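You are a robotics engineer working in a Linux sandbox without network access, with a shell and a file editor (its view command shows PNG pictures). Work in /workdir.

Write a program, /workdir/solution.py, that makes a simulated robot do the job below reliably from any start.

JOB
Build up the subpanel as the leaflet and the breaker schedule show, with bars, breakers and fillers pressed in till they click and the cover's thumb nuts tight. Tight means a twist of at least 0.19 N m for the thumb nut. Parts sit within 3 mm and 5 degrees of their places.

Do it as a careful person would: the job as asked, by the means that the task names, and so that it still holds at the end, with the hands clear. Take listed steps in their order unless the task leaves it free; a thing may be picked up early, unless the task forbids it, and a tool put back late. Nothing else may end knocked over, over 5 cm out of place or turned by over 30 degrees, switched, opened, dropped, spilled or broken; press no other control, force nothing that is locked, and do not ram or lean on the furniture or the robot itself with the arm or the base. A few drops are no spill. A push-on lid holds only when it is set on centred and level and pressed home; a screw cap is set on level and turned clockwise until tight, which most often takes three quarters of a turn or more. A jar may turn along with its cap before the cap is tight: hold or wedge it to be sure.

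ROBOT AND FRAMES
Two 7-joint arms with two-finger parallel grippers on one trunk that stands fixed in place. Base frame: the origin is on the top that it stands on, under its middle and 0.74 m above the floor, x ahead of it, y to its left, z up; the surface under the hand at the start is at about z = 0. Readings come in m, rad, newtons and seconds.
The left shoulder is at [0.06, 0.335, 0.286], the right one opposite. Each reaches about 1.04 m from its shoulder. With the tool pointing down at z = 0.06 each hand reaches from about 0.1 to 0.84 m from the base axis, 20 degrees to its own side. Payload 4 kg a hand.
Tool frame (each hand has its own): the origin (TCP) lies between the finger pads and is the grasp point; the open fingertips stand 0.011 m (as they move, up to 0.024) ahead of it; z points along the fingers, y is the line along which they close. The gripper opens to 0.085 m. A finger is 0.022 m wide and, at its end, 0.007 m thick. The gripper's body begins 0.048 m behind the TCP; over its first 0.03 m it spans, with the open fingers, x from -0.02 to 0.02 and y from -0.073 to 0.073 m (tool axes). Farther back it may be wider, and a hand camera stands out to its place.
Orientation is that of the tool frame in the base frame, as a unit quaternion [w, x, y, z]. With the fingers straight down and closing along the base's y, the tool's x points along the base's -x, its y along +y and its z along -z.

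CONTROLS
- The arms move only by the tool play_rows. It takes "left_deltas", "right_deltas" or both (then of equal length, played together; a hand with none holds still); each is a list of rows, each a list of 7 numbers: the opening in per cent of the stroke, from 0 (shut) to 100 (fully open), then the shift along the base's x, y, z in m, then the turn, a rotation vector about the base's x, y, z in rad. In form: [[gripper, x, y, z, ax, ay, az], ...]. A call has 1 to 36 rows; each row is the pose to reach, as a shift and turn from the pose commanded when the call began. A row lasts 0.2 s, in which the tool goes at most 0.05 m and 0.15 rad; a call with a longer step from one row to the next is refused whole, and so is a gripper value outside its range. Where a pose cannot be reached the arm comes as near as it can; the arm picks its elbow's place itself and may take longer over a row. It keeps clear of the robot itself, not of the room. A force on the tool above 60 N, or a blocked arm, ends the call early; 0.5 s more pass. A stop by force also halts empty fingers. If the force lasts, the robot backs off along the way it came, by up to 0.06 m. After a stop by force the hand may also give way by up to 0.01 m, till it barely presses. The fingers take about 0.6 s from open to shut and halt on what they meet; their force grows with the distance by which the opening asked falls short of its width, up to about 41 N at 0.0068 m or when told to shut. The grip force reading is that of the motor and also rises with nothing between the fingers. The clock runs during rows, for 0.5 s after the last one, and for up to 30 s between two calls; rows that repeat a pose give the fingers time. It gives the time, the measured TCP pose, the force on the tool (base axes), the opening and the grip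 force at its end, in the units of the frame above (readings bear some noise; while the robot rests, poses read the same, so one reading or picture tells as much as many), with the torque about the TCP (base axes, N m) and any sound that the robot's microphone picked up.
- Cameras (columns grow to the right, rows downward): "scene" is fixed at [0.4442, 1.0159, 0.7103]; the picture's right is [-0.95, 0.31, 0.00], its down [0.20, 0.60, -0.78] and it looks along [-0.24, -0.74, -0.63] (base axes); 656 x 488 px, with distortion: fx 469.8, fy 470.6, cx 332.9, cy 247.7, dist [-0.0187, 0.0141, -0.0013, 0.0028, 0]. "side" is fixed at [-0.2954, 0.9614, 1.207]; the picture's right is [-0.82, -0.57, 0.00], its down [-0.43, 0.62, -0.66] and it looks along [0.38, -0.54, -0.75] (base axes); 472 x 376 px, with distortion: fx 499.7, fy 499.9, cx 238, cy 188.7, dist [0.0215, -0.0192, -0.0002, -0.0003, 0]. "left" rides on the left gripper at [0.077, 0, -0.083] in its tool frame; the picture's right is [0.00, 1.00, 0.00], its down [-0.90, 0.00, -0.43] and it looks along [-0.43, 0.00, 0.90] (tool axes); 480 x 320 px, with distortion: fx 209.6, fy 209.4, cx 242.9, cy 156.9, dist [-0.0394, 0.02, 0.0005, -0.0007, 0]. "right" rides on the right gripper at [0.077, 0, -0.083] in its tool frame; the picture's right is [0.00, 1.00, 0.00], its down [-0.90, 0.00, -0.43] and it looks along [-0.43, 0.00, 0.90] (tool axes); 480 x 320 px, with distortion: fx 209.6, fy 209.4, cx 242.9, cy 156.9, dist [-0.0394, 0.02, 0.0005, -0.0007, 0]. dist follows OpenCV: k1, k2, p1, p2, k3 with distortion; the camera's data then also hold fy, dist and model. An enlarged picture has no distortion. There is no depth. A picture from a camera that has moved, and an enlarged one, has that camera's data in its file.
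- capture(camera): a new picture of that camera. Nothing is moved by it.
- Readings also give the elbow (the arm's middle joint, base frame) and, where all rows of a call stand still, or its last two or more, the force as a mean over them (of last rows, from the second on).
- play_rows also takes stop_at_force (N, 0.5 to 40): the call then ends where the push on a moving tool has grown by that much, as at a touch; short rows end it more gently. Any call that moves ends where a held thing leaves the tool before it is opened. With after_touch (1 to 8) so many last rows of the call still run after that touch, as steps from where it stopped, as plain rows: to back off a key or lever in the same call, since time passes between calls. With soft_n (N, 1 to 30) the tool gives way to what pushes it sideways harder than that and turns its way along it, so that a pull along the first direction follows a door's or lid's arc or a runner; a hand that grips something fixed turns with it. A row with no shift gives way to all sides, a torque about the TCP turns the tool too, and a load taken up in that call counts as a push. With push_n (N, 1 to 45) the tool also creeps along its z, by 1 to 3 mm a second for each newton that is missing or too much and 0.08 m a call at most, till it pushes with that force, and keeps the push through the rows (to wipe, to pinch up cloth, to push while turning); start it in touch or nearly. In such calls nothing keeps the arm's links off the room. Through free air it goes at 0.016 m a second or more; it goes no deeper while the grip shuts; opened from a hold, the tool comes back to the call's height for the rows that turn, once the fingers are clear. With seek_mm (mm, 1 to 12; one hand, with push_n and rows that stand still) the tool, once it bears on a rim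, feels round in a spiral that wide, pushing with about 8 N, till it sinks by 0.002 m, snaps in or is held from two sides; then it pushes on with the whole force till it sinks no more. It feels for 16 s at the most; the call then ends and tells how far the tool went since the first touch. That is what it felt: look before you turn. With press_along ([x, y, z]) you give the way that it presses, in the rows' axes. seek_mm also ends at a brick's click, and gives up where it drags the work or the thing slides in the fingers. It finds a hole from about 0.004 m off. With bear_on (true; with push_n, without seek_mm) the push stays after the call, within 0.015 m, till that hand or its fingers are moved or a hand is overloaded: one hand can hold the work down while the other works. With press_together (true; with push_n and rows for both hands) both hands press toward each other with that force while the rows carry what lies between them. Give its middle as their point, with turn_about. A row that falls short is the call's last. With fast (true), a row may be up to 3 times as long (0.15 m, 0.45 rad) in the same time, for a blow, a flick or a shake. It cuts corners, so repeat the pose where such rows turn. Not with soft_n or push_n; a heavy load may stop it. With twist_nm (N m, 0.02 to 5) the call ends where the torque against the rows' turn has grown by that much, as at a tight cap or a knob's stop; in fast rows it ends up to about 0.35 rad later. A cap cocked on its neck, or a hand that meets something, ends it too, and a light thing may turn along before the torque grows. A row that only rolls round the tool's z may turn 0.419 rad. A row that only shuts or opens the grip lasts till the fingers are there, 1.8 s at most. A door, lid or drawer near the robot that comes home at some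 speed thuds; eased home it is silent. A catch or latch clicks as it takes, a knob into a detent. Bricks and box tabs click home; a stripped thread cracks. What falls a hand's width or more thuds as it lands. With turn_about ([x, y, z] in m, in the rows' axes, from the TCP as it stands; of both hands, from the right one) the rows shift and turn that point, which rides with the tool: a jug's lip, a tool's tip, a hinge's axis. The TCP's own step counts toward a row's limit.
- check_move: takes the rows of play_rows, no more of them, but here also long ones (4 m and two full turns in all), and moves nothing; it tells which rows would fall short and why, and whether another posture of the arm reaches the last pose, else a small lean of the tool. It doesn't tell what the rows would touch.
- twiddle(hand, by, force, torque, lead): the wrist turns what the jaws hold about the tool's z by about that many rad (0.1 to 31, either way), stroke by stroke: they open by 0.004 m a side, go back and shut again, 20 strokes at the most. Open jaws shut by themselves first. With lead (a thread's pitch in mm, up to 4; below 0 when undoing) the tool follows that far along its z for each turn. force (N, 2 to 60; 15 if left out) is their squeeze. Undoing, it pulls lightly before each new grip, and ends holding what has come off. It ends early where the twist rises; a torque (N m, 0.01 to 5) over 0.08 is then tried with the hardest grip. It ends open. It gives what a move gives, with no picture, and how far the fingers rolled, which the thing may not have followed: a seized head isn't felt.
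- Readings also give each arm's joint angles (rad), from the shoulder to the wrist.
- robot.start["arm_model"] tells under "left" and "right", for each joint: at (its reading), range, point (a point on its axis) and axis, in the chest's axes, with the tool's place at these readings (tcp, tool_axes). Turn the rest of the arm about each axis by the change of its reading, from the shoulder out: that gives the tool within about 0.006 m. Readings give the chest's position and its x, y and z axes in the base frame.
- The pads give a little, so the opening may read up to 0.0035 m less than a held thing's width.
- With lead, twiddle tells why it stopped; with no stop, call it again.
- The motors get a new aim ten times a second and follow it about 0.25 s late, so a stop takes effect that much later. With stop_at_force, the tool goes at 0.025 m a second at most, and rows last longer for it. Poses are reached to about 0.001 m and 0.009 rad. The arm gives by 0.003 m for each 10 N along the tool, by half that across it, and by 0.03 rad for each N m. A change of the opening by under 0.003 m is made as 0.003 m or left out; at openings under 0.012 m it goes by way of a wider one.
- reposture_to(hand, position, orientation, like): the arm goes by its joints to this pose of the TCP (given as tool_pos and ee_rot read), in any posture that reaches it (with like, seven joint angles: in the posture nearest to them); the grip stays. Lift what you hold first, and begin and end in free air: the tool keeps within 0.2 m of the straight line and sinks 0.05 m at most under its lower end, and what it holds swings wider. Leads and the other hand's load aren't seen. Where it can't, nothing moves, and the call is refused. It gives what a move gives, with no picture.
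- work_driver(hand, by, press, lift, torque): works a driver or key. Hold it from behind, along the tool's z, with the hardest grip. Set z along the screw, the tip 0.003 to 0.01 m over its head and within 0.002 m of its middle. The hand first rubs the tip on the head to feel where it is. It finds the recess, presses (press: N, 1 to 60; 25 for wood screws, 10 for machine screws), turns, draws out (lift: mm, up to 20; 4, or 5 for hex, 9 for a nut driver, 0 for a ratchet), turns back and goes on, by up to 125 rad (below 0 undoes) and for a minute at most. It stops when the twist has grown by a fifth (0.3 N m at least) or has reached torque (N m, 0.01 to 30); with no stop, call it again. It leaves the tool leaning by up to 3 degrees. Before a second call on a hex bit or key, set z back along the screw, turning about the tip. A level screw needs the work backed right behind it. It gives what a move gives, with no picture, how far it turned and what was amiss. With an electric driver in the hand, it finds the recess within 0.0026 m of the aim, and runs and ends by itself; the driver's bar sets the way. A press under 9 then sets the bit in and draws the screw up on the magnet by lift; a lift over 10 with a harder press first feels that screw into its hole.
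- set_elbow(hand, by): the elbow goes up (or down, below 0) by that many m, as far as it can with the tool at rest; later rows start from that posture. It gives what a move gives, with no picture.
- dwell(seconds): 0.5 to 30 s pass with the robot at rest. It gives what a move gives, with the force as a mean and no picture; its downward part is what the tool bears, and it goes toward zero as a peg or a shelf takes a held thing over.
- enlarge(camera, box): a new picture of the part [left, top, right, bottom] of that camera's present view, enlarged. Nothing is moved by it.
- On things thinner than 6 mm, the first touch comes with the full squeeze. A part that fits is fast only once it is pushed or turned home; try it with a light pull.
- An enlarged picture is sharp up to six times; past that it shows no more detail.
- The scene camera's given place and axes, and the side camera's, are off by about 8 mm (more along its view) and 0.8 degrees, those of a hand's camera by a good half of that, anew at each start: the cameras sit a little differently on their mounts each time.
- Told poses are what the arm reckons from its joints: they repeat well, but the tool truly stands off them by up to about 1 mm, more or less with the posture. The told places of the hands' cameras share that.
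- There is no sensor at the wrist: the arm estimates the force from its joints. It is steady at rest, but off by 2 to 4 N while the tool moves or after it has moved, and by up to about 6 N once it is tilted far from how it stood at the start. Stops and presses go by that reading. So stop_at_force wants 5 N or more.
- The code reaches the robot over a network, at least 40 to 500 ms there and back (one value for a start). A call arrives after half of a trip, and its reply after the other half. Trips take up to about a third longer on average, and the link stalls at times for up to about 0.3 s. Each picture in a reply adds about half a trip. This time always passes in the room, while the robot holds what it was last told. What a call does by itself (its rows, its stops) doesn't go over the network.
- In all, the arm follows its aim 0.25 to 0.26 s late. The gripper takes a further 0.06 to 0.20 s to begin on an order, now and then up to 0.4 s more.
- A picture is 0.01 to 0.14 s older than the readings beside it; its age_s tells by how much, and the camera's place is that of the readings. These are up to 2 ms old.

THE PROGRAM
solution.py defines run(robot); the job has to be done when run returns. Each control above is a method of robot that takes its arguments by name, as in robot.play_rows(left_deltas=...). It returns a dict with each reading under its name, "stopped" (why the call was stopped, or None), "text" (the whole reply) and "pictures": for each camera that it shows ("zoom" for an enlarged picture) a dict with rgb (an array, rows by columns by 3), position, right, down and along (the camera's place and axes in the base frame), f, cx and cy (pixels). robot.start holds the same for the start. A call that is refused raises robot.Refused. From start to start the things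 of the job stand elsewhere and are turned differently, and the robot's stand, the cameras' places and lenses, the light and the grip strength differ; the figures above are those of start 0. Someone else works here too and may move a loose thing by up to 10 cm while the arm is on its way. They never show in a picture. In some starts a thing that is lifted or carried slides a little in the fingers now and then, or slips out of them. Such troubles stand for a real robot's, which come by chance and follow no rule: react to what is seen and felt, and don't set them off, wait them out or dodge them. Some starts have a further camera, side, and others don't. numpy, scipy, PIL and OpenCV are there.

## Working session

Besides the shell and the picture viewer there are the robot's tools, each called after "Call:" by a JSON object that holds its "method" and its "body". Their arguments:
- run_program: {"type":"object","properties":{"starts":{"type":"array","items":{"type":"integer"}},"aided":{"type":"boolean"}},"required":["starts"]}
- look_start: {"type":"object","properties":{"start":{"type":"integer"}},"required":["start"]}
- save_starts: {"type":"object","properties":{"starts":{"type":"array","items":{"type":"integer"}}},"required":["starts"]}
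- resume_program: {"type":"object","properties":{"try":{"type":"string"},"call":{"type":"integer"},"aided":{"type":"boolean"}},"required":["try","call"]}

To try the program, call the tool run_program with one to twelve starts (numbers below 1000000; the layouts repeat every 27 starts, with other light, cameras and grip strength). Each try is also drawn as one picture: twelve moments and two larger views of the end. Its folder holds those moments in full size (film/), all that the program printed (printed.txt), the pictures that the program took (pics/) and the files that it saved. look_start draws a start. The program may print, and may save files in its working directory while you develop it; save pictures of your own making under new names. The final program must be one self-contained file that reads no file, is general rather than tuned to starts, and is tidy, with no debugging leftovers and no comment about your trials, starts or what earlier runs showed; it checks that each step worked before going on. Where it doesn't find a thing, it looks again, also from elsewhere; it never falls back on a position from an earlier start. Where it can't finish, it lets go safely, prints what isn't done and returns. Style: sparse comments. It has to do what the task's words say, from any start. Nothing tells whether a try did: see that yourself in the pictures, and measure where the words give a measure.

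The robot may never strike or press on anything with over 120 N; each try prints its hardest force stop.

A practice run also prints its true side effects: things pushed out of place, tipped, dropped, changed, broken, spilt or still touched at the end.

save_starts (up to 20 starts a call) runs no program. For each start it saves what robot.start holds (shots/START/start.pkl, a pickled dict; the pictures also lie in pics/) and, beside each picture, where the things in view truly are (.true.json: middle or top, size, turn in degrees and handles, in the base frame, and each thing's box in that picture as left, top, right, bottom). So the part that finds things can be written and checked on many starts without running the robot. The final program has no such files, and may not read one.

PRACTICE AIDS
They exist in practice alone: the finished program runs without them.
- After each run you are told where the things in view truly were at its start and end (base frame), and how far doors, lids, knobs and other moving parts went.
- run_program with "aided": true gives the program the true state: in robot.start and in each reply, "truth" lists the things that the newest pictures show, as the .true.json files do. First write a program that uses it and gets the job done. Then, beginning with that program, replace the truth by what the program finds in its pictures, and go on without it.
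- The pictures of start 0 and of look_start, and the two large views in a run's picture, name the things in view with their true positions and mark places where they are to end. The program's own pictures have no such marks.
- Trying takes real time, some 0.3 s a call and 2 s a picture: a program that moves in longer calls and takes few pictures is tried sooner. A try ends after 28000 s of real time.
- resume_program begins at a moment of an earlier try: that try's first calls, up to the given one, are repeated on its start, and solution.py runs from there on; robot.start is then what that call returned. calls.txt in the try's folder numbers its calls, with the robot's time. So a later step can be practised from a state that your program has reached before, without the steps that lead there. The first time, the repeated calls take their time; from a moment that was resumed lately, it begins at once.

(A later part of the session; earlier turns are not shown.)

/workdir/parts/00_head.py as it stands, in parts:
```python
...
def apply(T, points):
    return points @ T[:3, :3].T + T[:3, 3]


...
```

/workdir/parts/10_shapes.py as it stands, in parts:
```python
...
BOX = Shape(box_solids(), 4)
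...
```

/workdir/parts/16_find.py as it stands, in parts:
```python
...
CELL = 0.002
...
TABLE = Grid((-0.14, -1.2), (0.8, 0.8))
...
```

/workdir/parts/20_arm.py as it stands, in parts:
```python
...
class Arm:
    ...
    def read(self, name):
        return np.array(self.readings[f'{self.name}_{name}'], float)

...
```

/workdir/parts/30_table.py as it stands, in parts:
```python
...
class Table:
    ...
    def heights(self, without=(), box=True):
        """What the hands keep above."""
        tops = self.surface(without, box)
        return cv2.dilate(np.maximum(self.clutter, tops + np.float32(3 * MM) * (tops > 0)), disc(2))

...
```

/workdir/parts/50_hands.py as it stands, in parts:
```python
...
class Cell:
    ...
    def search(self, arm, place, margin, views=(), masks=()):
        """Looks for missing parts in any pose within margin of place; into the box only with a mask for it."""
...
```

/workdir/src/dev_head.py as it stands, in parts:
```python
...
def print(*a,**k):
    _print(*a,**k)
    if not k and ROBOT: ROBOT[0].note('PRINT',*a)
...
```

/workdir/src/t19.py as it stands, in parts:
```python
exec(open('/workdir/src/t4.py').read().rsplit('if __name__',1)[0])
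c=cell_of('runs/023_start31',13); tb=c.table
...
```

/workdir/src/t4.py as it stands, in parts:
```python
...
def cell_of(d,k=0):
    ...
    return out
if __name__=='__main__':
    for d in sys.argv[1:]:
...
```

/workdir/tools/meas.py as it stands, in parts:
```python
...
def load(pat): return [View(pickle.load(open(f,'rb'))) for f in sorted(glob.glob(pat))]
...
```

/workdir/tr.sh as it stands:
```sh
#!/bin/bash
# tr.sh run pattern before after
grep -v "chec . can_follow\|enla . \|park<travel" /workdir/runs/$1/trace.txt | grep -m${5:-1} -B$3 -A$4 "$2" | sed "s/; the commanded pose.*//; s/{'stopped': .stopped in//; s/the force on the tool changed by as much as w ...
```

```bash
cd /workdir; cat > src/tw.py <<'E'
import pickle,sys,glob,numpy as np
np.set_printoptions(precision=2,suppress=True,linewidth=200)
for d in sorted(sum((glob.glob('runs/'+a+'*') for a in sys.argv[1:]),[])):
    try: L=pickle.load(open(d+'/log.pkl','rb'))
    except: continue
    prev=None
    for n,k,r in L:
        if isinstance(r,str): continue
        if n=='twiddle':
            h=k['hand']
            print(d[5:],r['n'],h[0],np.array(r[h+'_tool_pos']),np.array(prev[h+'_joint angles']),'->',np.array(r[h+'_joint angles']),'dt %.0f'%(r['time_s']-prev['time_s']),r.get('fingers rolled'),r.get('strokes'),(r['stopped'] or '')[:30])
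        if 'left_joint angles' in r: prev=r
E
python3 src/tw.py 020 021 022 023 026; python3 - <<'E'
import pickle
s=pickle.load(open('/workdir/runs/026_start46/start.pkl','rb'))
print(s['arm_model']['right']['range'])
E
```

```text
020_start14 727 l [0.32 0.24 0.1 ] [ 0.15  0.32 -0.2   2.34  0.13  0.49  2.15] -> [-0.59  1.03 -1.59  2.31  1.14  1.22  3.06] dt 63 14.661 6 
020_start14 728 l [0.32 0.24 0.09] [-0.59  1.03 -1.59  2.31  1.14  1.22  3.06] -> [-0.57  1.   -1.55  2.32  1.14  1.19  3.06] dt 72 15.708 6 
020_start14 729 l [0.32 0.24 0.09] [-0.57  1.   -1.55  2.32  1.14  1.19  3.06] -> [-0.38  0.52 -0.95  2.33  0.77  0.65  1.25] dt 52 8.081 5 the twist at the wrist rose to
020_start14 748 l [ 0.32 -0.    0.1 ] [ 0.89  0.55 -0.04  1.87  0.07  0.73  1.11] -> [ 0.25  0.86 -1.11  1.87  0.94  1.05  2.93] dt 62 15.184 6 
020_start14 749 l [ 0.32 -0.    0.1 ] [ 0.25  0.86 -1.11  1.87  0.94  1.05  2.93] -> [ 0.24  0.88 -1.14  1.88  0.97  1.05  2.9 ] dt 72 15.708 6 
020_start14 750 l [ 0.32 -0.    0.09] [ 0.24  0.88 -1.14  1.88  0.97  1.05  2.9 ] -> [ 0.55  0.62 -0.55  1.89  0.5   0.77  0.84] dt 59 7.645 6 the twist at the wrist rose to
020_start17 608 l [0.32 0.14 0.1 ] [ 0.59  0.39 -0.04  2.2   0.02  0.56  1.97] -> [-0.2   0.82 -1.28  2.19  1.02  0.98  3.02] dt 61 14.661 6 
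020_start17 609 l [0.32 0.14 0.09] [-0.2   0.82 -1.28  2.19  1.02  0.98  3.02] -> [-0.2   0.85 -1.31  2.19  1.04  1.    2.99] dt 72 15.708 6 
020_start17 610 l [0.32 0.14 0.09] [-0.2   0.85 -1.31  2.19  1.04  1.    2.99] -> [ 0.09  0.52 -0.73  2.2   0.61  0.63  1.14] dt 52 8.098 5 the twist at the wrist rose to
020_start17 628 r [ 0.32 -0.1   0.1 ] [ 0.64  0.44 -0.08  2.1   0.02  0.63 -0.74] -> [ 1.4   0.6   1.01  2.15 -0.76  0.82 -3.05] dt 63 15.708 6 
020_start17 629 r [ 0.32 -0.1   0.1 ] [ 1.4   0.6   1.01  2.15 -0.76  0.82 -3.05] -> [ 1.37  0.58  0.98  2.16 -0.76  0.8  -3.05] dt 72 15.708 6 
020_start17 630 r [ 0.32 -0.1   0.1 ] [ 1.37  0.58  0.98  2.16 -0.76  0.8  -3.05] -> [ 0.8   0.43  0.15  2.14 -0.18  0.59 -0.83] dt 49 6.493 5 the twist at the wrist rose to
022_start28 540 r [0.32 0.04 0.1 ] [ 0.95  0.59 -0.01  1.79  0.01  0.76 -0.43] -> [ 1.57  0.77  0.97  1.81 -0.75  0.98 -3.06] dt 63 15.882 6 
022_start28 541 r [0.32 0.04 0.1 ] [ 1.57  0.77  0.97  1.81 -0.75  0.98 -3.06] -> [ 1.55  0.77  0.96  1.8  -0.75  0.99 -3.05] dt 72 15.708 6 
022_start28 542 r [0.32 0.04 0.1 ] [ 1.55  0.77  0.96  1.8  -0.75  0.99 -3.05] -> [ 1.08  0.6   0.18  1.79 -0.13  0.77 -0.91] dt 49 6.51 5 the twist at the wrist rose to
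022_start28 558 r [ 0.32 -0.2   0.1 ] [ 0.81  0.35  0.45  2.31 -0.3   0.53 -0.11] -> [ 1.38  0.65  1.33  2.34 -0.91  0.85 -3.06] dt 62 16.232 6 
022_start28 559 r [ 0.32 -0.2   0.09] [ 1.38  0.65  1.33  2.34 -0.91  0.85 -3.06] -> [ 1.38  0.67  1.33  2.34 -0.92  0.85 -3.07] dt 72 15.708 6 
022_start28 560 r [ 0.32 -0.2   0.09] [ 1.38  0.67  1.33  2.34 -0.92  0.85 -3.07] -> [ 1.29  0.55  1.12  2.33 -0.78  0.71 -2.52] dt 40 5.847 4 the twist at the wrist rose to
023_start27 615 l [0.32 0.24 0.1 ] [ 0.74  0.33  0.52  2.36 -0.34  0.51 -0.99] -> [-0.54  0.72 -1.28  2.32  0.98  0.88  2.94] dt 65 17.977 6 
023_start27 616 l [0.32 0.24 0.1 ] [-0.54  0.72 -1.28  2.32  0.98  0.88  2.94] -> [-0.57  0.98 -1.54  2.33  1.14  1.17  3.05] dt 60 12.915 5 
023_start27 617 l [0.32 0.24 0.1 ] [-0.57  0.98 -1.54  2.33  1.14  1.17  3.05] -> [-0.29  0.46 -0.82  2.33  0.65  0.6   0.89] dt 51 7.208 5 the twist at the wrist rose to
023_start27 635 l [ 0.32 -0.    0.1 ] [ 0.6   0.59 -0.43  1.88  0.35  0.75  1.9 ] -> [ 0.22  0.87 -1.13  1.88  0.94  1.04  2.94] dt 61 14.137 6 
023_start27 636 l [ 0.32 -0.    0.1 ] [ 0.22  0.87 -1.13  1.88  0.94  1.04  2.94] -> [ 0.2   0.91 -1.18  1.87  0.96  1.07  2.93] dt 72 15.708 6 
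023_start27 637 l [ 0.32 -0.    0.09] [ 0.2   0.91 -1.18  1.87  0.96  1.07  2.93] -> [ 0.35  0.72 -0.84  1.88  0.69  0.85  1.68] dt 52 8.552 5 the twist at the wrist rose to
023_start30 665 l [ 0.27 -0.31  0.1 ] [ 1.02  1.18 -0.81  0.75  0.75  1.42  1.59] -> [ 1.06  1.14 -0.66  0.76  0.61  1.37  2.85] dt 60 13.788 5 
023_start30 666 l [ 0.27 -0.31  0.09] [ 1.06  1.14 -0.66  0.76  0.61  1.37  2.85] -> [ 1.06  1.14 -0.64  0.76  0.59  1.36  2.69] dt 73 15.533 6 
023_start30 667 l [ 0.27 -0.31  0.09] [ 1.06  1.14 -0.64  0.76  0.59  1.36  2.69] -> [ 1.12  1.1  -0.41  0.78  0.39  1.31  1.49] dt 60 8.988 6 the twist at the wrist rose to
023_start30 684 r [ 0.27 -0.55  0.1 ] [-0.45  0.37  0.48  2.27 -0.33  0.56 -1.96] -> [ 0.1   0.74  1.39  2.29 -0.96  0.95 -2.99] dt 61 14.312 6 
023_start30 685 r [ 0.27 -0.55  0.09] [ 0.1   0.74  1.39  2.29 -0.96  0.95 -2.99] -> [ 0.12  0.77  1.41  2.3  -0.98  0.96 -2.98] dt 72 15.708 6 
023_start30 686 r [ 0.27 -0.55  0.09] [ 0.12  0.77  1.41  2.3  -0.98  0.96 -2.98] -> [-0.11  0.48  0.93  2.3  -0.67  0.63 -1.44] dt 52 8.098 5 the twist at the wrist rose to
023_start31 637 r [ 0.32 -0.41  0.1 ] [-0.38  0.31 -0.1   2.35  0.07  0.48  0.23] -> [ 0.68  0.97  1.7   2.39 -1.06  1.24 -3.05] dt 65 17.279 6 
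023_start31 638 r [ 0.32 -0.41  0.1 ] [ 0.68  0.97  1.7   2.39 -1.06  1.24 -3.05] -> [ 0.67  0.96  1.68  2.39 -1.06  1.22 -3.06] dt 72 15.708 6 
023_start31 639 r [ 0.32 -0.41  0.1 ] [ 0.67  0.96  1.68  2.39 -1.06  1.22 -3.06] -> [ 0.57  0.56  1.23  2.38 -0.83  0.76 -1.64] dt 39 5.411 4 the twist at the wrist rose to
023_start31 657 r [ 0.32 -0.65  0.1 ] [-0.56  0.56  0.47  1.93 -0.36  0.74 -1.91] -> [-0.16  0.81  1.18  1.96 -0.91  1.03 -2.95] dt 61 14.137 6 
023_start31 658 r [ 0.32 -0.65  0.09] [-0.16  0.81  1.18  1.96 -0.91  1.03 -2.95] -> [-0.13  0.83  1.22  1.97 -0.94  1.03 -2.93] dt 72 15.708 6 
023_start31 659 r [ 0.32 -0.65  0.09] [-0.13  0.83  1.22  1.97 -0.94  1.03 -2.93] -> [-0.36  0.63  0.78  1.97 -0.63  0.78 -1.4 ] dt 52 8.552 5 the twist at the wrist rose to
023_start35 627 r [ 0.32 -0.16  0.1 ] [ 0.58  0.37  0.    2.23  0.    0.54 -0.59] -> [ 1.47  0.69  1.3   2.27 -0.91  0.89 -3.07] dt 64 16.057 6 
023_start35 628 r [ 0.32 -0.16  0.09] [ 1.47  0.69  1.3   2.27 -0.91  0.89 -3.07] -> [ 1.47  0.72  1.31  2.27 -0.92  0.91 -3.06] dt 72 15.708 6 
023_start35 629 r [ 0.32 -0.16  0.09] [ 1.47  0.72  1.31  2.27 -0.92  0.91 -3.06] -> [ 0.97  0.41  0.49  2.26 -0.34  0.55 -0.94] dt 49 6.51 5 the twist at the wrist rose to
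023_start43 670 r [ 0.32 -0.46  0.09] [-0.14  0.35  0.41  2.32 -0.28  0.52 -1.85] -> [ 0.44  0.69  1.35  2.33 -0.92  0.9  -3.  ] dt 61 14.486 6 
023_start43 671 r [ 0.32 -0.46  0.09] [ 0.44  0.69  1.35  2.33 -0.92  0.9  -3.  ] -> [ 0.45  0.72  1.38  2.34 -0.96  0.92 -2.95] dt 73 15.708 6 
023_start43 672 r [ 0.32 -0.46  0.09] [ 0.45  0.72  1.38  2.34 -0.96  0.92 -2.95] -> [ 0.12  0.44  0.77  2.33 -0.58  0.58 -1.26] dt 52 8.081 5 the twist at the wrist rose to
023_start43 717 r [ 0.32 -0.7   0.1 ] [-1.1   0.61 -0.21  1.78  0.16  0.77  0.81] -> [-0.29  0.86  1.14  1.81 -0.9   1.09 -2.94] dt 64 17.279 6 
023_start43 718 r [ 0.32 -0.7   0.09] [-0.29  0.86  1.14  1.81 -0.9   1.09 -2.94] -> [-0.27  0.87  1.16  1.83 -0.92  1.08 -2.94] dt 72 15.708 6 
023_start43 719 r [ 0.32 -0.7   0.09] [-0.27  0.87  1.16  1.83 -0.92  1.08 -2.94] -> [-0.46  0.69  0.78  1.83 -0.65  0.86 -1.53] dt 46 5.393 5 the twist at the wrist rose to
026_start35 773 l [ 0.32 -0.16  0.1 ] [ 0.95  0.8  -0.23  1.38  0.19  0.99 -1.23] -> [ 0.61  1.02 -0.98  1.35  0.83  1.22  2.89] dt 64 17.104 6 
026_start35 774 l [ 0.32 -0.16  0.1 ] [ 0.61  1.02 -0.98  1.35  0.83  1.22  2.89] -> [ 0.63  1.01 -0.96  1.36  0.83  1.21  2.88] dt 72 15.708 6 
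026_start35 775 l [ 0.32 -0.16  0.09] [ 0.63  1.01 -0.96  1.36  0.83  1.21  2.88] -> [ 0.78  0.87 -0.57  1.37  0.49  1.06  1.31] dt 39 5.411 4 the twist at the wrist rose to
026_start35 795 r [ 0.32 -0.4   0.1 ] [ 0.23  0.34  0.63  2.37 -0.4   0.53  0.72] -> [ 0.71  1.02  1.75  2.4  -1.07  1.29 -3.05] dt 66 17.279 6 
026_start35 796 r [ 0.32 -0.4   0.1 ] [ 0.71  1.02  1.75  2.4  -1.07  1.29 -3.05] -> [ 0.72  1.    1.73  2.4  -1.07  1.25 -3.06] dt 60 12.566 5 
026_start35 797 r [ 0.32 -0.4   0.09] [ 0.72  1.    1.73  2.4  -1.07  1.25 -3.06] -> [ 0.68  0.64  1.38  2.41 -0.94  0.83 -1.82] dt 53 8.535 5 the twist at the wrist rose to
026_start46 840 r [ 0.27 -0.41  0.1 ] [-0.52  0.24 -0.18  2.49  0.11  0.41 -2.37] -> [ 0.48  1.42  2.21  2.53 -0.96  1.79 -2.13] dt 63 11.1 6 
026_start46 841 r [ 0.27 -0.41  0.1 ] [ 0.48  1.42  2.21  2.53 -0.96  1.79 -2.13] -> [ 0.48  1.42  2.21  2.53 -0.96  1.79 -2.13] dt 1 0.0 0 the wrist has no room to roll
026_start46 842 r [ 0.27 -0.41  0.1 ] [ 0.48  1.42  2.21  2.53 -0.96  1.79 -2.13] -> [ 0.48  1.42  2.21  2.53 -0.96  1.79 -2.13] dt 1 0.0 0 the wrist has no room to roll
026_start46 843 r [ 0.27 -0.41  0.1 ] [ 0.48  1.42  2.21  2.53 -0.96  1.79 -2.13] -> [ 0.48  1.42  2.21  2.53 -0.96  1.79 -2.13] dt 1 0.0 0 the wrist has no room to roll
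026_start46 844 r [ 0.27 -0.41  0.1 ] [ 0.48  1.42  2.21  2.53 -0.96  1.79 -2.13] -> [ 0.48  1.42  2.21  2.53 -0.96  1.79 -2.13] dt 1 0.0 0 the wrist has no room to roll
026_start46 845 r [ 0.27 -0.41  0.1 ] [ 0.48  1.42  2.21  2.53 -0.96  1.79 -2.13] -> [ 0.48  1.42  2.21  2.53 -0.96  1.79 -2.13] dt 1 0.0 0 the wrist has no room to roll
[[-3.05433, 3.05433], [-2.19911, 2.19911], [-3.05433, 3.05433], [0.03491, 2.53073], [-3.05433, 3.05433], [-2.04204, 2.04204], [-3.05433, 3.05433]]
```

```bash
cd /workdir; ./tr.sh 026_start35 "fingers missed" 12 6;  ./tr.sh 026_start35 "STEP 13" 0 75 
```

```text
 STATE 4 at call 218
 STEP 4 60 A breaker
219 547s play r travel<view_from<look p[ 319.9 -249.4 276.9] F[-0. -1. -2.] w14.1 
220 549s play r set_grip<view_from<look p[ 319.6 -249.7 276.9] F[-1. -2. -2.] w85.1 
 choose ('60 A breaker', array([ 0.28, -0.72, 0.03]), 'set down', 'right')
222 557s play r travel<reach<pick p[ 307.5 -730.1 138.4] F[-1. 1. -3.] w49.0 
 sight 60 A breaker [-0.4 0.3 -0.2 -0. -0.1 -0. ] score 1.71 true-est [ 1. -0.1 0.6] z0.025 tilt 90 yaw 168.0
225 560s play r pick<bring<install p[ 307.3 -728.3 108.3] F[-2. -1. -2.] w49.0 
226 564s play r feel<pick<bring p[ 307.5 -727.9 38.4] F[-2. -1. -2.] w49.0 
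227 566s play r set_grip<close<pick p[ 307.8 -727.9 38.4] F[-2. -1. -2.] w0.0 
228 568s play r set_grip<close<pick p[ 307.8 -727.9 38.3] F[-2. -1. -2.] w49.8 
229 570s play r rise<pick<bring p[ 308.2 -728.2 137.2] F[-0. 0. -2.] w49.8 
 PRINT Trouble with the 60 A breaker: the fingers missed the 60 A breaker
230 573s play r travel<view_from<look p[ 274.7 -720.6 331. ] F[-1. -1. -2.] w49.8 
231 574s play r travel<view_from<look p[ 274.8 -720.9 330.4] F[-1. -1. -2.] w49.8 
232 579s repo r reposture<travel<view_from p[ 274.9 -720.8 330. ] F[-2. -1. -3.] w49.8 
233 580s play r travel<view_from<look p[ 274.7 -720.7 330.6] F[-1. -0. -3.] w49.8 
234 582s play r set_grip<view_from<look p[ 274.8 -720.7 330.5] F[-1. -0. -3.] w85.1 
236 588s play r travel<view_from<look p[ 275. -722.6 329.4] F[-2. -0. -0.] w85.1 
 STEP 13 filler
595 1385s play l travel<view_from<look p[ 319.7 -250.6 277.5] F[ 0. -0. -1.] w29.6 
596 1386s play l set_grip<view_from<look p[ 319.7 -250.8 277.6] F[ 0. -0. -1.] w84.7 
 choose ('filler', array([ 0.41, -0.66, 0.01]), 'seat', 'right')
599 1397s play r travel<reach<pick p[ 407.7 -656.6 132.2] F[ 1. -2. -1.] w39.5 
 sight filler [ 0.2 0.1 -0.1 -0. -0. -0.1] score 1.82 true-est [ 0.8 -0.3 0.8] z0.012 tilt 0 yaw 168.0
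602 1400s play r pick<bring<install p[ 407. -656.6 102.1] F[ 0. -2. -0.] w39.5 
603 1404s play r feel<pick<bring p[ 406.8 -656.7 32.1] F[-1. -2. 0.] w39.5 
604 1405s play r set_grip<close<pick p[ 407. -656.8 32.5] F[-1. -1. 0.] w30.0 
605 1407s play r rise<pick<bring p[ 406.1 -656.8 132.3] F[-1. -2. -2.] w30.0 
606 1411s play r travel<reach<lower p[ 358.8 -344.2 134.3] F[ 0. -2. -4.] w30.0 
 load moved [ 0.5 -0.4 0.2 0. 0. -0. ] True true-est [ 0.6 0.3 -0.2] z0.113 tilt 0 yaw -90.0
 box moved [-0.1 0. 0. -0. 0. -0.1] support 0.70
610 1415s play r lower<seat<bring p[ 358.2 -345.1 134.9] F[-0. -2. -3.] w30.0 
611 1418s play r feel<lower<seat p[ 358.8 -344.3 96. ] F[-0. -1. -1.] w30.0 
612 1420s play r feel<lower<seat p[ 358.7 -344.6 92.6] F[-0. -1. 4.] w30.0 
 lower True gap 2.9
613 1422s play r press<press_home<seat p[ 359. -344.7 90.5] F[-6. -3. 35.] w30.0 {'heard': 'snap'}
614 1425s play r set_grip<let_go<seat p[ 358.1 -344.5 90.5] F[ 0. -1. -2.] w35.7 
615 1427s play r rise<seat<bring p[ 358.3 -345.2 177.8] F[ 1. -2. -2.] w35.7 
 STATE 14 at call 615
 STEP 14 filler
616 1430s play r travel<view_from<look p[ 320.2 -250.2 277.8] F[-0. -2. -1.] w35.7 
617 1431s play r travel<view_from<look p[ 320.2 -250.3 277.7] F[-0. -2. -1.] w35.7 
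618 1435s repo r reposture<travel<view_from p[ 319.6 -250.8 277.4] F[ 0. -2. -0.] w35.7 
619 1436s play r travel<view_from<look p[ 319.8 -250.9 277.6] F[-0. -2. -1.] w35.7 
620 1438s play r set_grip<view_from<look p[ 319.8 -250.9 277.4] F[-0. -2. -1.] w85.1 
 choose ('filler', array([ 0.42, -0.75, 0.01]), 'seat', 'right')
622 1448s play r travel<reach<pick p[ 422.6 -624. 153.6] F[-1. -3. -1.] w39.1 
623 1450s play r travel<reach<pick p[ 419.9 -749.9 132.1] F[ 0. -2. -2.] w39.1 
 sight filler [ 0.4 0.2 -0. -0. -0. -0.3] score 1.75 true-est [ 0.7 -0.1 1. ] z0.012 tilt 0 yaw 28.0
626 1453s play r pick<bring<install p[ 420.3 -750.6 102.4] F[-1. -1. -2.] w39.1 
627 1456s play r feel<pick<bring p[ 420.1 -749.4 31.4] F[ 1. -1. -0.] w39.1 
628 1458s play r set_grip<close<pick p[ 420.2 -749.5 31.9] F[ 1. -1. 0.] w30.0 
629 1460s play r rise<pick<bring p[ 420.4 -749.2 131.3] F[-1. -2. -1.] w30.0 
630 1468s play r travel<reach<lower p[ 280.4 -216.6 134. ] F[-1. -1. -1.] w30.0 
 load moved [-0.4 -0.4 -0.5 0. 0. -0.1] True true-est [ 0.1 -0.1 -0.1] z0.114 tilt 0 yaw -90.0
 box moved [-0.1 -0.3 -0.1 0. 0. -0.1] support 0.80
634 1472s play r lower<seat<bring p[ 280.1 -215.2 134. ] F[ 0. -2. -1.] w30.0 
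635 1474s play r feel<lower<seat p[ 280.2 -216.7 95.8] F[ 0. -0. -1.] w30.0 
636 1476s play r feel<lower<seat p[ 281.6 -216.2 91.9] F[-0. -1. 0.] w30.0 row 4 (right hand): TOUCH
 lower False gap 3.3
637 1479s play r feel<seat<bring p[ 281.2 -216.4 121.5] F[-2. -2. -2.] w30.0 
638 1480s play r travel<reach<lower p[ 280.5 -216.5 133.7] F[-0. -2. -1.] w30.0 
 load moved [ 0.2 0.3 0.1 -0. 0. 0.1] True true-est [ 0.6 -0.4 0.3] z0.114 tilt 0 yaw -90.0
 box moved [ 0.2 -0.2 -0.2 0. 0. -0. ] support 0.80
642 1484s play r lower<seat<bring p[ 281.2 -215.8 133.7] F[-1. -2. -2.] w30.0 
643 1487s play r feel<lower<seat p[ 280.1 -216.9 94.9] F[-1. -1. -1.] w30.0 
644 1489s play r feel<lower<seat p[ 280.6 -216.6 91.8] F[ 0. -1. 1.] w30.0 row 4 (right hand): TOUCH
645 1494s play r press<lower<seat p[ 282.7 -216.2 92. ] F[-1. 1. 0.] w30.0 row 9 (right hand): it sank and bears again, or is held from two sides
 lower False gap 3.5
646 1496s play r feel<seat<bring p[ 282.9 -216. 121.8] F[ 1. -1. -0.] w30.0 
647 1497s play r travel<reach<lower p[ 280.4 -217. 133.8] F[-0. -3. -1.] w30.0 
 load moved [ 0.6 -0.5 0.1 0. 0. -0.1] True true-est [ 0.3 -0.5 0.3] z0.114 tilt 0 yaw -90.0
 box moved [ 0.5 0.6 -0.1 -0. -0. -0. ] support 0.72
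651 1502s play r lower<seat<bring p[ 281.7 -215.2 133.1] F[-0. -2. -1.] w30.0 
652 1504s play r feel<lower<seat p[ 281.3 -216.7 95.2] F[ 1. -2. 0.] w30.0 
653 1506s play r feel<lower<seat p[ 281.5 -216.7 91.9] F[ 0. -2. 0.] w30.0 row 4 (right hand): TOUCH
654 1511s play r press<lower<seat p[ 282.2 -217.5 91.8] F[ 0. 0. -0.] w30.0 row 9 (right hand): it sank and bears again, or is held from two sides
 lower False gap 3.4
655 1514s play r feel<seat<bring p[ 282.6 -218.2 122.3] F[ 1. -1. -1.] w30.0 
 PRINT Trouble with the filler: the filler does not go into its seat
656 1521s play r travel<reach<set_down p[ 420. -749.1 130.2] F[ 0. -2. -2.] w30.0 
 load moved [ 0.1 0.9 -0.5 -0. -0. -0. ] True true-est [ 0.6 -0. -0.6] z0.11 tilt 0 yaw 28.0
659 1524s play r set_down<put_down<free_hands p[ 421.4 -750.1 100.5] F[ 1. -2. -2.] w30.0 
660 1527s play r feel<set_down<put_down p[ 420.8 -749.9 33.9] F[ 0. -2. -0.] w30.0 
661 1529s play r feel<set_down<put_down p[ 420.9 -750. 31.7] F[ 1. -1. 2.] w30.0 
662 1530s play r set_grip<let_go<set_down p[ 421. -750. 31.] F[-0. -1. 2.] w36.1 
663 1533s play r rise<set_down<put_down p[ 420.8 -750. 130.1] F[ 1. -1. -1.] w35.7 
 choose ('filler', array([ 0.42, -0.75, 0.01]), 'seat', 'right')
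664 1535s play r travel<reach<pick p[ 420.1 -750.5 132.1] F[ 0. -1. -2.] w38.8 
 sight filler [-0.5 1. -0. 0. -0. -0.3] score 1.64 true-est [ 0.2 -0.1 0.7] z0.012 tilt 0 yaw 28.0
667 1538s play r pick<bring<install p[ 419.8 -748.7 101.6] F[-1. -2. -2.] w38.8 
668 1542s play r feel<pick<bring p[ 419.6 -748.6 31.9] F[ 0. -2. 0.] w38.8 
669 1543s play r set_grip<close<pick p[ 419.6 -748.5 32.1] F[ 0. -2. 1.] w30.0 
670 1545s play r rise<pick<bring p[ 419.9 -748.5 133.3] F[-1. -2. -2.] w30.0 
```

```bash
cd /workdir; ./tr.sh 026_start35 "fingers missed" 0 16 | tail -9; cat > src/gaps.py <<'E'
import glob,sys,re,collections
G=collections.defaultdict(list)
for d in sorted(sum((glob.glob('runs/'+a+'*') for a in sys.argv[1:]),[])):
    try: L=open(d+'/trace.txt').read().split('\n')
    except: continue
    for l in L:
        m=re.search(r'STEP \d+ (.*)',l)
        if m: k=m[1][-7:]
        m=re.search(r'lower (\w+) gap (\S+)',l)
        if m: G[k].append(float(m[2]))
for k,v in G.items(): print(k,sorted(collections.Counter(round(x*2)/2 for x in v).items()))
E
python3 src/gaps.py 020 021 022 023 025 026; ./tr.sh 026_start46 "neutral bar slipped" 6 70
```

```text
 choose ('60 A breaker', array([ 0.22, -0.72, 0.03]), 'set down', 'right')
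238 594s play r travel<reach<pick p[ 215.9 -723.6 131.3] F[-0. -1. -1.] w85.1 
 sight 60 A breaker [ 0.2 -0. -0.4 -0. -0.1 0.1] score 1.67 true-est [ 0.6 -0.4 0.4] z0.025 tilt 90 yaw 175.0
241 598s play r pick<bring<install p[ 216. -723.4 101.1] F[-2. 0. -1.] w85.1 
242 602s play r feel<pick<bring p[ 215.5 -723.6 30.4] F[-1. -2. -2.] w85.1 
243 604s play r set_grip<close<pick p[ 215.8 -723.6 30.9] F[-1. -2. -2.] w76.0 
244 606s play r rise<pick<bring p[ 215.4 -723.4 130.6] F[-1. -1. -3.] w76.0 
245 612s play r travel<reach<set_down p[225.8 119.9 132.5] F[-1. -1. -3.] w76.0 
246 613s play r travel<reach<set_down p[226.6 120.1 241.5] F[-1. -1. -4.] w76.0 
e entry [(0.0, 10), (0.5, 20), (1.0, 12), (1.5, 2), (2.0, 1), (5.5, 6), (6.0, 4), (6.5, 1), (27.0, 1), (27.5, 1), (29.0, 1), (33.5, 1), (34.0, 3)]
ral bar [(1.0, 3), (1.5, 8), (2.0, 4), (2.5, 2), (3.0, 4), (3.5, 2), (6.5, 1)]
und bar [(0.5, 1), (1.0, 1), (1.5, 3), (2.0, 7), (2.5, 2), (3.0, 3)]
breaker [(-0.5, 1), (0.0, 1), (0.5, 2), (1.0, 35), (1.5, 51), (2.0, 20), (2.5, 2), (3.0, 2), (3.5, 1), (20.0, 1), (20.5, 2), (21.5, 2), (22.0, 2), (22.5, 1), (24.0, 1), (26.5, 1), (27.0, 1), (27.5, 3), (28.0, 1), (31.5, 1), (45.5, 1), (49.0, 2), (49.5, 2), (51.0, 2), (64.0, 1), (64.5, 2), (65.5, 2)]
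cover [(0.0, 5), (0.5, 5), (1.0, 2)]
filler [(-1.5, 1), (0.5, 4), (1.5, 4), (2.0, 4), (2.5, 5), (3.0, 5), (3.5, 5), (4.0, 3), (12.5, 2), (24.0, 1)]
umb nut [(4.0, 2), (5.0, 3), (5.5, 7), (6.0, 2), (6.5, 4), (8.0, 1)]
151 327s play l travel<reach<pick p[ 80.6 -143.3 126.8] F[1. 0. 0.] w33.6 
 sight neutral bar [ 2.2 1.2 0.6 -0.1 -0.1 -0.1] score 1.79 true-est [-1.7 -0.8 -0.7] z0.007 tilt 90 yaw -122.0
154 328s play l pick<bring<install p[ 83.2 -140.9 97.4] F[ 0. 0. -0.] w33.6 
155 332s play l feel<pick<bring p[ 82.9 -142. 28. ] F[-0. -0. -0.] w33.6 
156 333s play l set_grip<close<pick p[ 83. -141.8 27.8] F[ 0. 0. -0.] w24.1 
157 335s play l rise<pick<bring p[ 83. -141.6 128.6] F[ 0. 1. -0.] w0.0 row 5 (left hand): the held thing left the tool
 PRINT Trouble with the neutral bar: the neutral bar slipped out of the fingers
158 339s play l travel<view_from<look p[ 122.4 -117.6 328. ] F[ 0. -0. -1.] w0.0 
159 340s play l set_grip<view_from<look p[ 122.6 -117.8 326.8] F[-0. -1. -1.] w84.7 
161 346s play l travel<view_from<look p[161.8 -97.1 318.2] F[-0. -1. -0.] w84.7 
 stock missing {} [('ne', 46, -104, 7, 1.46)]
 choose ('neutral bar', array([ 0.05, -0.1 , 0.01]), 'pass', 'left')
163 351s play l travel<reach<pick p[ 60.1 -124.5 126. ] F[ 0. -0. 0.] w33.1 
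 sight neutral bar [ 1.1 0.5 0.5 0.1 0.1 -0.5] score 1.52 true-est [-1.2 -0.1 -0.8] z0.007 tilt 90 yaw -142.0
166 353s play l pick<bring<install p[ 60.9 -123.4 98.1] F[0. 0. 0.] w33.1 
167 356s play l feel<pick<bring p[ 60.3 -123.6 26.7] F[ 1. -0. 1.] w33.1 
168 358s play l set_grip<close<pick p[ 60.4 -123.4 27.5] F[1. 0. 1.] w24.1 
169 360s play l rise<pick<bring p[ 60.1 -123.5 127.3] F[ 1. -1. -1.] w24.1 
170 364s play l travel<reach<hand_over p[384.8 13.5 156.1] F[ 1. -0. 0.] w24.1 
 load moved [ 0.3 0.2 -0.5 0. 0.2 -0.2] True true-est [-1.7 -1.3 -1.9] z0.141 tilt 46 yaw 91.0
173 368s play r travel<hand_over<bring p[337.2 -76.9 219.7] F[ 1. -0. -1.] w24.4 
175 370s play r hand_over<bring<install p[335.7 -41.1 178.2] F[ 0. -1. 0.] w24.4 
176 372s play r feel<hand_over<bring p[336. -23.3 161.1] F[ 1. -0. 1.] w24.4 
177 373s play r set_grip<close<hand_over p[335.3 -23. 161.5] F[ 0. -1. 1.] w8.1 
178 375s play l set_grip<let_go<hand_over p[384. 12.8 155.6] F[ 2. -1. 2.] w29.6 
179 376s play l hand_over<bring<install p[384. 69.4 212.1] F[0. 0. 1.] w29.6 
180 381s play l travel<park<hand_over p[123.5 684.1 300. ] F[ 0. 1. -0.] w29.6 
181 386s play r travel<reach<lower p[ 293.3 -433.8 139.6] F[-0. -0. -1.] w8.1 
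 load moved [-0.8 0.7 0. -0.1 0.4 -0.4] True true-est [-0.9 1.7 -0.4] z0.11 tilt 1 yaw -90.0
 box moved [ 0.5 0.5 -0. 0. 0. 0. ] support 0.75
185 389s play r lower<seat<bring p[ 294.6 -432.4 139.6] F[-1. 0. -1.] w8.1 
186 393s play r feel<lower<seat p[ 294.7 -432.5 50.3] F[-1. 0. -1.] w8.1 
187 395s play r feel<lower<seat p[ 295.1 -431.9 46.2] F[-1. 0. -1.] w8.1 row 4 (right hand): TOUCH
 lower False gap 3.5
188 396s play r feel<seat<bring p[ 294.6 -432.1 76.1] F[-2. 1. -2.] w8.1 
189 397s play r travel<reach<lower p[ 294.5 -432.7 139.5] F[ 0. 0. -1.] w8.1 
 load moved [ 0.6 0.2 0.2 -0. -0. -0. ] True true-est [-0.4 0.5 -0.4] z0.11 tilt 2 yaw -90.0
 box moved [-0.1 0.3 0. 0. 0. 0. ] support 0.80
193 400s play r lower<seat<bring p[ 294.6 -432.3 140.1] F[ 0. 1. -2.] w8.1 
194 404s play r feel<lower<seat p[ 293.6 -431.7 49.5] F[ 0. 0. -1.] w8.1 
195 405s play r feel<lower<seat p[ 295. -431.7 45.9] F[1. 2. 7.] w8.1 
 lower True gap 3.0
196 408s play r press<press_home<seat p[ 295. -432. 45.] F[-3. 1. 36.] w8.1 {'heard': 'snap'}
197 409s play r set_grip<let_go<seat p[ 294.9 -431.9 45. ] F[-1. 1. -1.] w13.6 
198 411s play r rise<seat<bring p[ 293.5 -432.1 132.8] F[-0. 0. -2.] w13.9 
 STATE 3 at call 198
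 STEP 3 ground bar
199 416s play r travel<view_from<look p[ 287.2 -531.1 277.8] F[-1. 0. -2.] w13.9 
200 418s play r set_grip<view_from<look p[ 287. -530.8 277.7] F[-1. 0. -2.] w84.7 
 choose ('15 A breaker', array([ 0.44, -0.64, 0.01]), 'set down', 'right')
202 436s play r travel<reach<pick p[ 443.6 -644.3 119.4] F[-0. 0. -0.] w84.7 
 sight 15 A breaker [ 0. 0.3 -0.6 -0. -0. 0.6] score 1.49 true-est [0.6 1.3 0.3] z0.012 tilt 90 yaw -16.0
205 438s play r pick<bring<install p[ 443.9 -644.7 90.4] F[-0. -1. -2.] w84.7 
206 441s play r feel<pick<bring p[ 443.7 -644.7 19.4] F[-1. -1. -2.] w84.7 
207 443s play r set_grip<close<pick p[ 443.7 -644.6 19.8] F[-1. -0. -1.] w76.0 
208 445s play r rise<pick<bring p[ 444.5 -644.3 119.7] F[ 0. -0. -2.] w76.0 
209 448s play r travel<reach<set_down p[ 101.1 -644.1 120. ] F[ 0. -1. -2.] w76.0 
 load moved [-0.3 -0.8 0.7 0.1 0. 0. ] True true-est [0.2 1. 1.2] z0.113 tilt 90 yaw -130.0
212 449s play r set_down<bring<install p[ 102.1 -644.6 90.9] F[-0. -1. -2.] w76.0 
213 453s play r feel<set_down<bring p[ 101.2 -643.6 23.5] F[ 0. -1. -2.] w76.0 
214 454s play r feel<set_down<bring p[ 101.2 -644.1 20.1] F[ 0. -1. -2.] w76.0 
215 455s play r set_grip<let_go<set_down p[ 101.1 -644.3 20. ] F[ 0. -1. -1.] w82.1 
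216 456s play r rise<set_down<bring p[ 101. -644.2 119.5] F[ 0. -1. -1.] w82.1 
 choose ('ground bar', array([ 0.39, -0.64, 0.01]), 'set down', 'right')
217 464s play r travel<reach<pick p[ 402.6 -677.5 129.3] F[-1. -0. -0.] w44.1 
 sight ground bar [-0.7 0.4 -0.3 -0.1 -0. -0.9] score 1.51 true-est [0.6 0.6 0.4] z0.007 tilt 90 yaw 12.0
220 466s play r pick<bring<install p[ 399.2 -677.8 99.5] F[-2. 1. -0.] w44.1 
221 469s play r feel<pick<bring p[ 400.1 -677. 28.7] F[-0. 1. -0.] w44.1 
222 471s play r set_grip<close<pick p[ 404.1 -677.8 35.5] F[ 1. 1. 11.] w18.8 
223 473s play r set_grip<close<pick p[ 405.6 -677.6 38.2] F[-0. 1. -0.] w44.1 
224 475s play r rise<pick<bring p[ 400.3 -677.7 129.2] F[-0. -0. 0.] w44.1 
 PRINT Trouble with the ground bar: the fingers missed the ground bar
225 476s play r travel<view_from<look p[ 392. -639.7 330.4] F[-0. -0. -2.] w44.1 
226 478s play r set_grip<view_from<look p[ 392.3 -639.6 330.2] F[-0. -0. -1.] w85.3 
228 483s play r travel<view_from<look p[ 391.8 -643.2 330.3] F[-1. 2. -0.] w85.3 
229 484s play r travel<view_from<look p[ 391.8 -643.1 330.1] F[-1. 2. -0.] w85.3 
230 488s repo r reposture<travel<view_from p[ 392.8 -643.1 330.4] F[-1. 2. -1.] w85.3 
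```

```bash
cd /workdir; grep -E "choose|PRINT|stock|sight|fallen|STEP" runs/026_start46/trace.txt | sed -n '/STEP 3 /,/STEP 4 /p' | cut -c1-200; cat layouts.txt; (OMP_NUM_THREADS=1 timeout 570 python3 src/t4.py $(sed -n 1p layouts.txt) > /tmp/a1.txt 2>&1 &  OMP_NUM_THREADS=1 timeout 570 python3 src/t4.py $(sed -n 2p layouts.txt) > /tmp/a2.txt 2>&1; wait); cat /tmp/a1.txt /tmp/a2.txt
```

```text
    STEP 3 ground bar
    choose ('15 A breaker', array([ 0.44, -0.64,  0.01]), 'set down', 'right')
204 0s enla r close_up<sight<pick 
    sight 15 A breaker [ 0.   0.3 -0.6 -0.  -0.   0.6] score 1.49 true-est [0.6 1.3 0.3] z0.012 tilt 90 yaw -16.0
    choose ('ground bar', array([ 0.39, -0.64,  0.01]), 'set down', 'right')
219 0s enla r close_up<sight<pick 
    sight ground bar [-0.7  0.4 -0.3 -0.1 -0.  -0.9] score 1.51 true-est [0.6 0.6 0.4] z0.007 tilt 90 yaw 12.0
    PRINT Trouble with the ground bar: the fingers missed the ground bar
    stock missing {'ground bar': 1} []
    stock missing {'ground bar': 1} []
    fallen ground bar 12s [107.65 129.28  11.64] up [-0.09  0.16 -0.98] support 0.52 true-est [ 3.8  1.2 -3.6] z0.007 tilt 90 yaw 18.0
    choose there is no way to take the ground bar
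    PRINT Trouble with the ground bar: there is no way to take the ground bar
    stock missing {'ground bar': 1} []
    stock missing {'ground bar': 1} []
    fallen ground bar 12s not found
    fallen ground bar 9s [108.94 126.47  10.33] up [-0.08 -0.13 -0.99] support 0.48 true-est [ 6.6  2.5 -2.3] z0.007 tilt 90 yaw 18.0
    choose there is no way to take the ground bar
    PRINT Trouble with the ground bar: there is no way to take the ground bar
    stock missing {'ground bar': 1} []
    stock missing {'ground bar': 1} []
    fallen ground bar 11s [107.64 132.41   7.36] up [ 1.   -0.01 -0.04] support 0.62 true-est [0.7 1.2 0.7] z0.007 tilt 90 yaw 18.0
    choose ('ground bar', array([ 0.4 , -0.64,  0.01]), 'pass', 'right')
309 0s enla r close_up<sight<pick 
    sight ground bar [ 0.1 -0.1 -0.4 -0.6 -0.8  0.2] score 0.62 true-est [0.6 1.3 0.9] z0.007 tilt 90 yaw 18.0
    choose ('ground bar', array([ 0.1 , -0.14,  0.01]), 'seat', 'right')
343 0s enla r close_up<sight<pick 
    sight ground bar [-0.6 -1.  -0.2  0.  -0.   0.2] score 1.57 true-est [0.6 1.1 0.5] z0.012 tilt 0 yaw 150.0
    STEP 4 60 A breaker
runs/011_start0 runs/021_start1 runs/019_start2 runs/011_start3 runs/012_start4 runs/012_start5 runs/019_start6 runs/012_start7 runs/012_start8 runs/012_start9 runs/012_start10 runs/019_start11 runs/019_start12 runs/012_start13
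runs/020_start14 runs/020_start15 runs/020_start16 runs/020_start17 runs/021_start18 runs/021_start19 runs/020_start20 runs/020_start21 runs/021_start22 runs/021_start23 runs/021_start24 runs/021_start25 runs/021_start26
0 [32. 12.] 10s ca:Ls12 ca:Ls ne:Rps gr:Lps 60:LdLs 15:LdLs 20:R60dRdLs 10:LdLs 20:RdLs 30:LdLs 15:LdLs 20:RdRs co:Ls fi:Ls fi:Ls12 th:Ls th:Ls
1 [32. -8.] 7s ca:Rs ca:Rs ne:Lps gr:Lps 60:R40dLs 15:RdRs 20:RdRdRs 10:RdRs 20:R40dRs 30:Rs 15:RdRs 20:RdRs co:Ls fi:Rs fi:Rs th:Rs th:Rs
2 [ 32. -38.] 12s ca:LdRs12 ca:Rs ne:Lps gr:LdLps 60:RdRdRs 15:RdRdRs 20:RdRdRs 10:RdRdRs 20:RdRs12 30:RdRdRs12 15:RdRs12 20:RdRs co:Rs fi:Rs fi:Rs12 th:Rs th:Rs
3 [ 27. -43.] 9s ca:Rs ca:Rs ne:LpdRs10 gr:RpdRs10 60:RdRs 15:RdRdRs 20:RdRs 10:RdRs 20:RdRdRs24 30:RdRdRs12 15:RdRs12 20:RdRs12 co:Rs12 fi:Rs fi:RdLs12 th:RdLs th:Rs
4 [ 32. -53.] 9s ca:LdRs12 ca:LdRs12 ne:RpdRs10 gr:RpdRs10 60:RdRdRs 15:RdRs 20:R40dRdRs 10:R60dRdRs 20:RdRdRs 30:Rs 15:RdRdRs 20:RdRs co:Rs fi:Rs fi:Rs th:Rs th:Rs
5 [ 32. -38.] 10s ca:LdLdRs12 ca:Rs ne:Lps gr:RpdRs10 60:RdRs 15:RdRs 20:R45dRdRs 10:RdRs 20:RdRs12 30:RdRdRs12 15:RdRdRs12 20:RdRdRs co:Rs fi:RdRs fi:Rs12 th:RdLs th:Rs
6 [ 32. -48.] 13s ca:R~dRs ca:LdRs12 ne:Lps gr:RpdRs10 60:RdRdRs 15:R45dRdRs 20:RdRs 10:RdRs 20:RdRs 30:R60dR40dRs 15:R40dRs 20:RdRdRs co:Rs fi:Rs fi:Rs12 th:Rs th:Rs
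7 [32. 12.] 13s ca:Rs ca:Ls ne:Rps gr:Rps 60:R40dRs 15:LdLdLs 20:RdRdRdLs 10:LdLdLs 20:R40dRs 30:RdRs 15:LdLs 20:LdLdLs co:Ls fi:Ls fi:Rs th:LdLs th:Ls
8 [ 32. -28.] 11s ca:LdLs ca:Rs ne:Lps gr:RpdRs 60:R40dRs 15:RdRdRs 20:RdRs 10:RdRs 20:RdRs12 30:R60dRdLs 15:RdRs12 20:RdRs12 co:Ls fi:Rs fi:Rs th:LdLs th:Rs
9 [ 32. -28.] 15s ca:Ls ca:RdRs ne:Lps gr:RpdRs 60:RdRdRs 15:LdRdRs 20:RdRs 10:RdLdRs 20:R45dRdRs12 30:RdRdRs12 15:RdRs12 20:RdRdRs12 co:Ls fi:Rs fi:Rs th:Rs th:Rs
10 [ 22. -53.] 6s ca:LdRs ca:Rs ne:R~dRpdRs10 gr:RpdRs10 60:RdRdRs 15:RdRdRs 20:R45dRdRs 10:R60dRdRs 20:RdRdRs12 30:RdRs12 15:R60dRdRs 20:RdRs co:Rs fi:Rs fi:Rs12 th:Rs18 th:Rs
11 [ 27. -53.] 5s ca:Rs ca:*RdLdRs12 ne:RdRpdRs10 gr:RpdRs10 60:RdRs 15:RdRdRs 20:RdRdRs 10:RdRdRs 20:R40dRs12 30:RdRs 15:RdRs 20:RdRs co:Rs fi:Rs fi:Rs12 th:Rs th:Rs
12 [ 32. -38.] 5s ca:Rs12 ca:Rs ne:Lps gr:RpdRs10 60:RdRdRs 15:R60dRdRs 20:R40dRs 10:RdRs 20:LdRdRs12 30:RdRs12 15:RdRdRs12 20:RdRs co:Rs fi:RdRs fi:Rs12 th:Rs th:Rs
13 [32. 12.] 3s ca:Ls ca:Ls ne:Lps gr:Rps 60:RdRs 15:RdRs 20:R60dLdLs 10:LdLs 20:LdLs 30:RdRs 15:RdLs 20:RdRs co:Ls fi:Ls fi:Ls th:Ls th:Rs
14 [32. 12.] 13s ca:Ls ca:Ls ne:Lps gr:Lps 60:RdLs 15:LdLdLs 20:L60dLdR40dRs 10:LdLs 20:LdLs 30:RdRs 15:LdLs 20:RdRs co:Ls fi:LdLs fi:Rs th:Ls th:Ls
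15 [ 32. -28.] 15s ca:Ls ca:LdRs12 ne:Lps gr:LdLps 60:R40dRs 15:RdRs 20:R60dLdLs12 10:RdRs 20:RdRdRs12 30:RdRs12 15:R60dRdRs12 20:RdRs12 co:Ls fi:Rs fi:Rs th:LdLs th:Rs
16 [ 32. -58.] 13s ca:RdRs ca:Rs12 ne:R~dRpdRs10 gr:RpdRs10 60:RdRs 15:RdRdRs 20:RdRdRs 10:RdRdRs 20:RdRdRs 30:RdRdRs 15:R60dRdRs 20:RdRs co:Rs fi:Rs fi:Rs12 th:Rs th:RdRs
17 [32.  2.] 12s ca:LdLs ca:Ls ne:Lps gr:Lps 60:Ls 15:RdRdRs 20:L60dRdRdRs 10:R40dRs 20:L40dLs 30:R40dRs 15:RdLs 20:RdRs co:Ls fi:RdLs fi:Rs12 th:Ls th:Rs
18 [ 32. -53.] 10s ca:RdRs ca:Rs ne:Lps gr:RpdRs10 60:Rs 15:RdRs 20:R45dRdRdRdRs 10:RdRs 20:RdRs 30:RdRs 15:R60dRdRs 20:RdRs co:Rs fi:Rs fi:Rs th:Rs th:RdRs
19 [ 27. -53.] 27s ca:RdRs ca:Rs ne:Lps gr:*RdR~dRpdRs10 60:RdRs 15:RdRs 20:RdRdRs 10:RdRs 20:RdRs12 30:RdRdRs 15:RdRdRs 20:R60dRdRs co:Rs fi:Rs fi:Rs12 th:RdRs th:Rs
20 [ 32. -28.] 8s ca:Ls ca:Rs ne:Lps gr:RpdRs10 60:R40dRs 15:Rs 20:RdRs 10:RdR40dRs 20:R40dLs 30:RdRs12 15:RdRs12 20:RdRs12 co:Ls fi:Rs fi:Rs th:Rs th:Rs
21 [ 27. -53.] 11s ca:RdRs ca:Rs ne:Lps gr:RpdRs10 60:RdRs 15:RdRdRs 20:R60dRdRdRs 10:RdRs 20:RdRs12 30:RdRs 15:R60dRdRs 20:RdRdRs co:Rs fi:RdRs fi:RdRs12 th:Rs th:Rs
22 [ 32. -38.] 6s ca:LdRs ca:Rs ne:Lps gr:FAIL 60:RdRs 15:RdRs 20:RdRdRdRs 10:RdRs 20:RdRs12 30:RdRs12 15:RdRdRs12 20:RdRs co:Rs fi:Rs fi:Rs12 th:RdLs th:Rs
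23 [32.  2.] 10s ca:Rs12 ca:Rs ne:Rps gr:Rps 60:LdR40dRs 15:LdLs 20:RdLdRdRs12 10:RdRs12 20:L40dLs 30:RdLdRs 15:RdRs 20:RdLdRs co:Ls fi:Ls fi:RdLs th:Ls th:Rs
24 [32. 12.] 13s ca:*LdRdRs12 ca:LdLs ne:Lps gr:Rps 60:RdRs 15:LdL40dLs 20:Ls 10:LdLs 20:L60dLdLs 30:LdLs 15:RdLs 20:LdLdLs co:Ls fi:Ls fi:Ls th:Ls th:RdRs
25 [32. 12.] 5s ca:LdLdLs ca:Ls ne:Lps gr:Rps 60:LdLdLs 15:RdL40dLs 20:RdL40dLdLs 10:FAIL 20:R40dRs 30:LdLs 15:LdLs 20:RdRs co:Ls fi:Ls fi:Ls12 th:Ls th:Ls
26 [32. 12.] 4s ca:Rs12 ca:Ls ne:Lps gr:Rps 60:Ls 15:LdLdLs 20:RdRdLdLs 10:LdLs 20:RdLs 30:RdRs 15:LdLs 20:LdRdRs co:Ls fi:Ls12 fi:Rs th:Ls th:Ls
```

```bash
cd /workdir; cat > src/topmap.py <<'E'
exec(open('/workdir/src/t4.py').read().rsplit('if __name__',1)[0])
def topmap(c,label='',extra=()):
    tb=c.table; h=tb.heights(); im=cv2.applyColorMap(np.clip(h/0.1*255,0,255).astype(np.uint8),cv2.COLORMAP_BONE); im=cv2.resize(im,None,fx=2,fy=2,interpolation=cv2.INTER_NEAREST)
    px=lambda p:np.round((p[...,1::-1]-TABLE.low[::-1])/CELL*2+1).astype(np.int32)
    col={'bar':(0,255,0),'entry':(0,255,255),'nut':(0,128,255),'filler':(255,0,255)}
    for shape,T,k in [(p.shape,p.pose,col.get(p.kind,(255,200,100))) for p in tb.parts]+[(BOX,tb.box,(255,255,255))]+list(extra):
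        for s in shape.solids: cv2.polylines(im,[cv2.convexHull(px(apply(T,s)))],True,k,1)
    y=int((tb.box[1,3]+1.2)/CELL*2); im=im[30:700,max(0,y-380):y+380][::-1,::-1].copy(); cv2.putText(im,label,(5,25),0,0.8,(0,0,255),2); return im
if __name__=='__main__':
    ims=[topmap(cell_of(d),d) for d in sys.argv[1:]]
    cv2.imwrite('v/a.png',np.vstack([np.hstack(ims[k:k+2]) for k in range(0,len(ims),2)]))
E
OMP_NUM_THREADS=1 python3 src/topmap.py runs/012_start10 runs/020_start16 runs/021_start19 runs/021_start22
```

```text
(no output)
```

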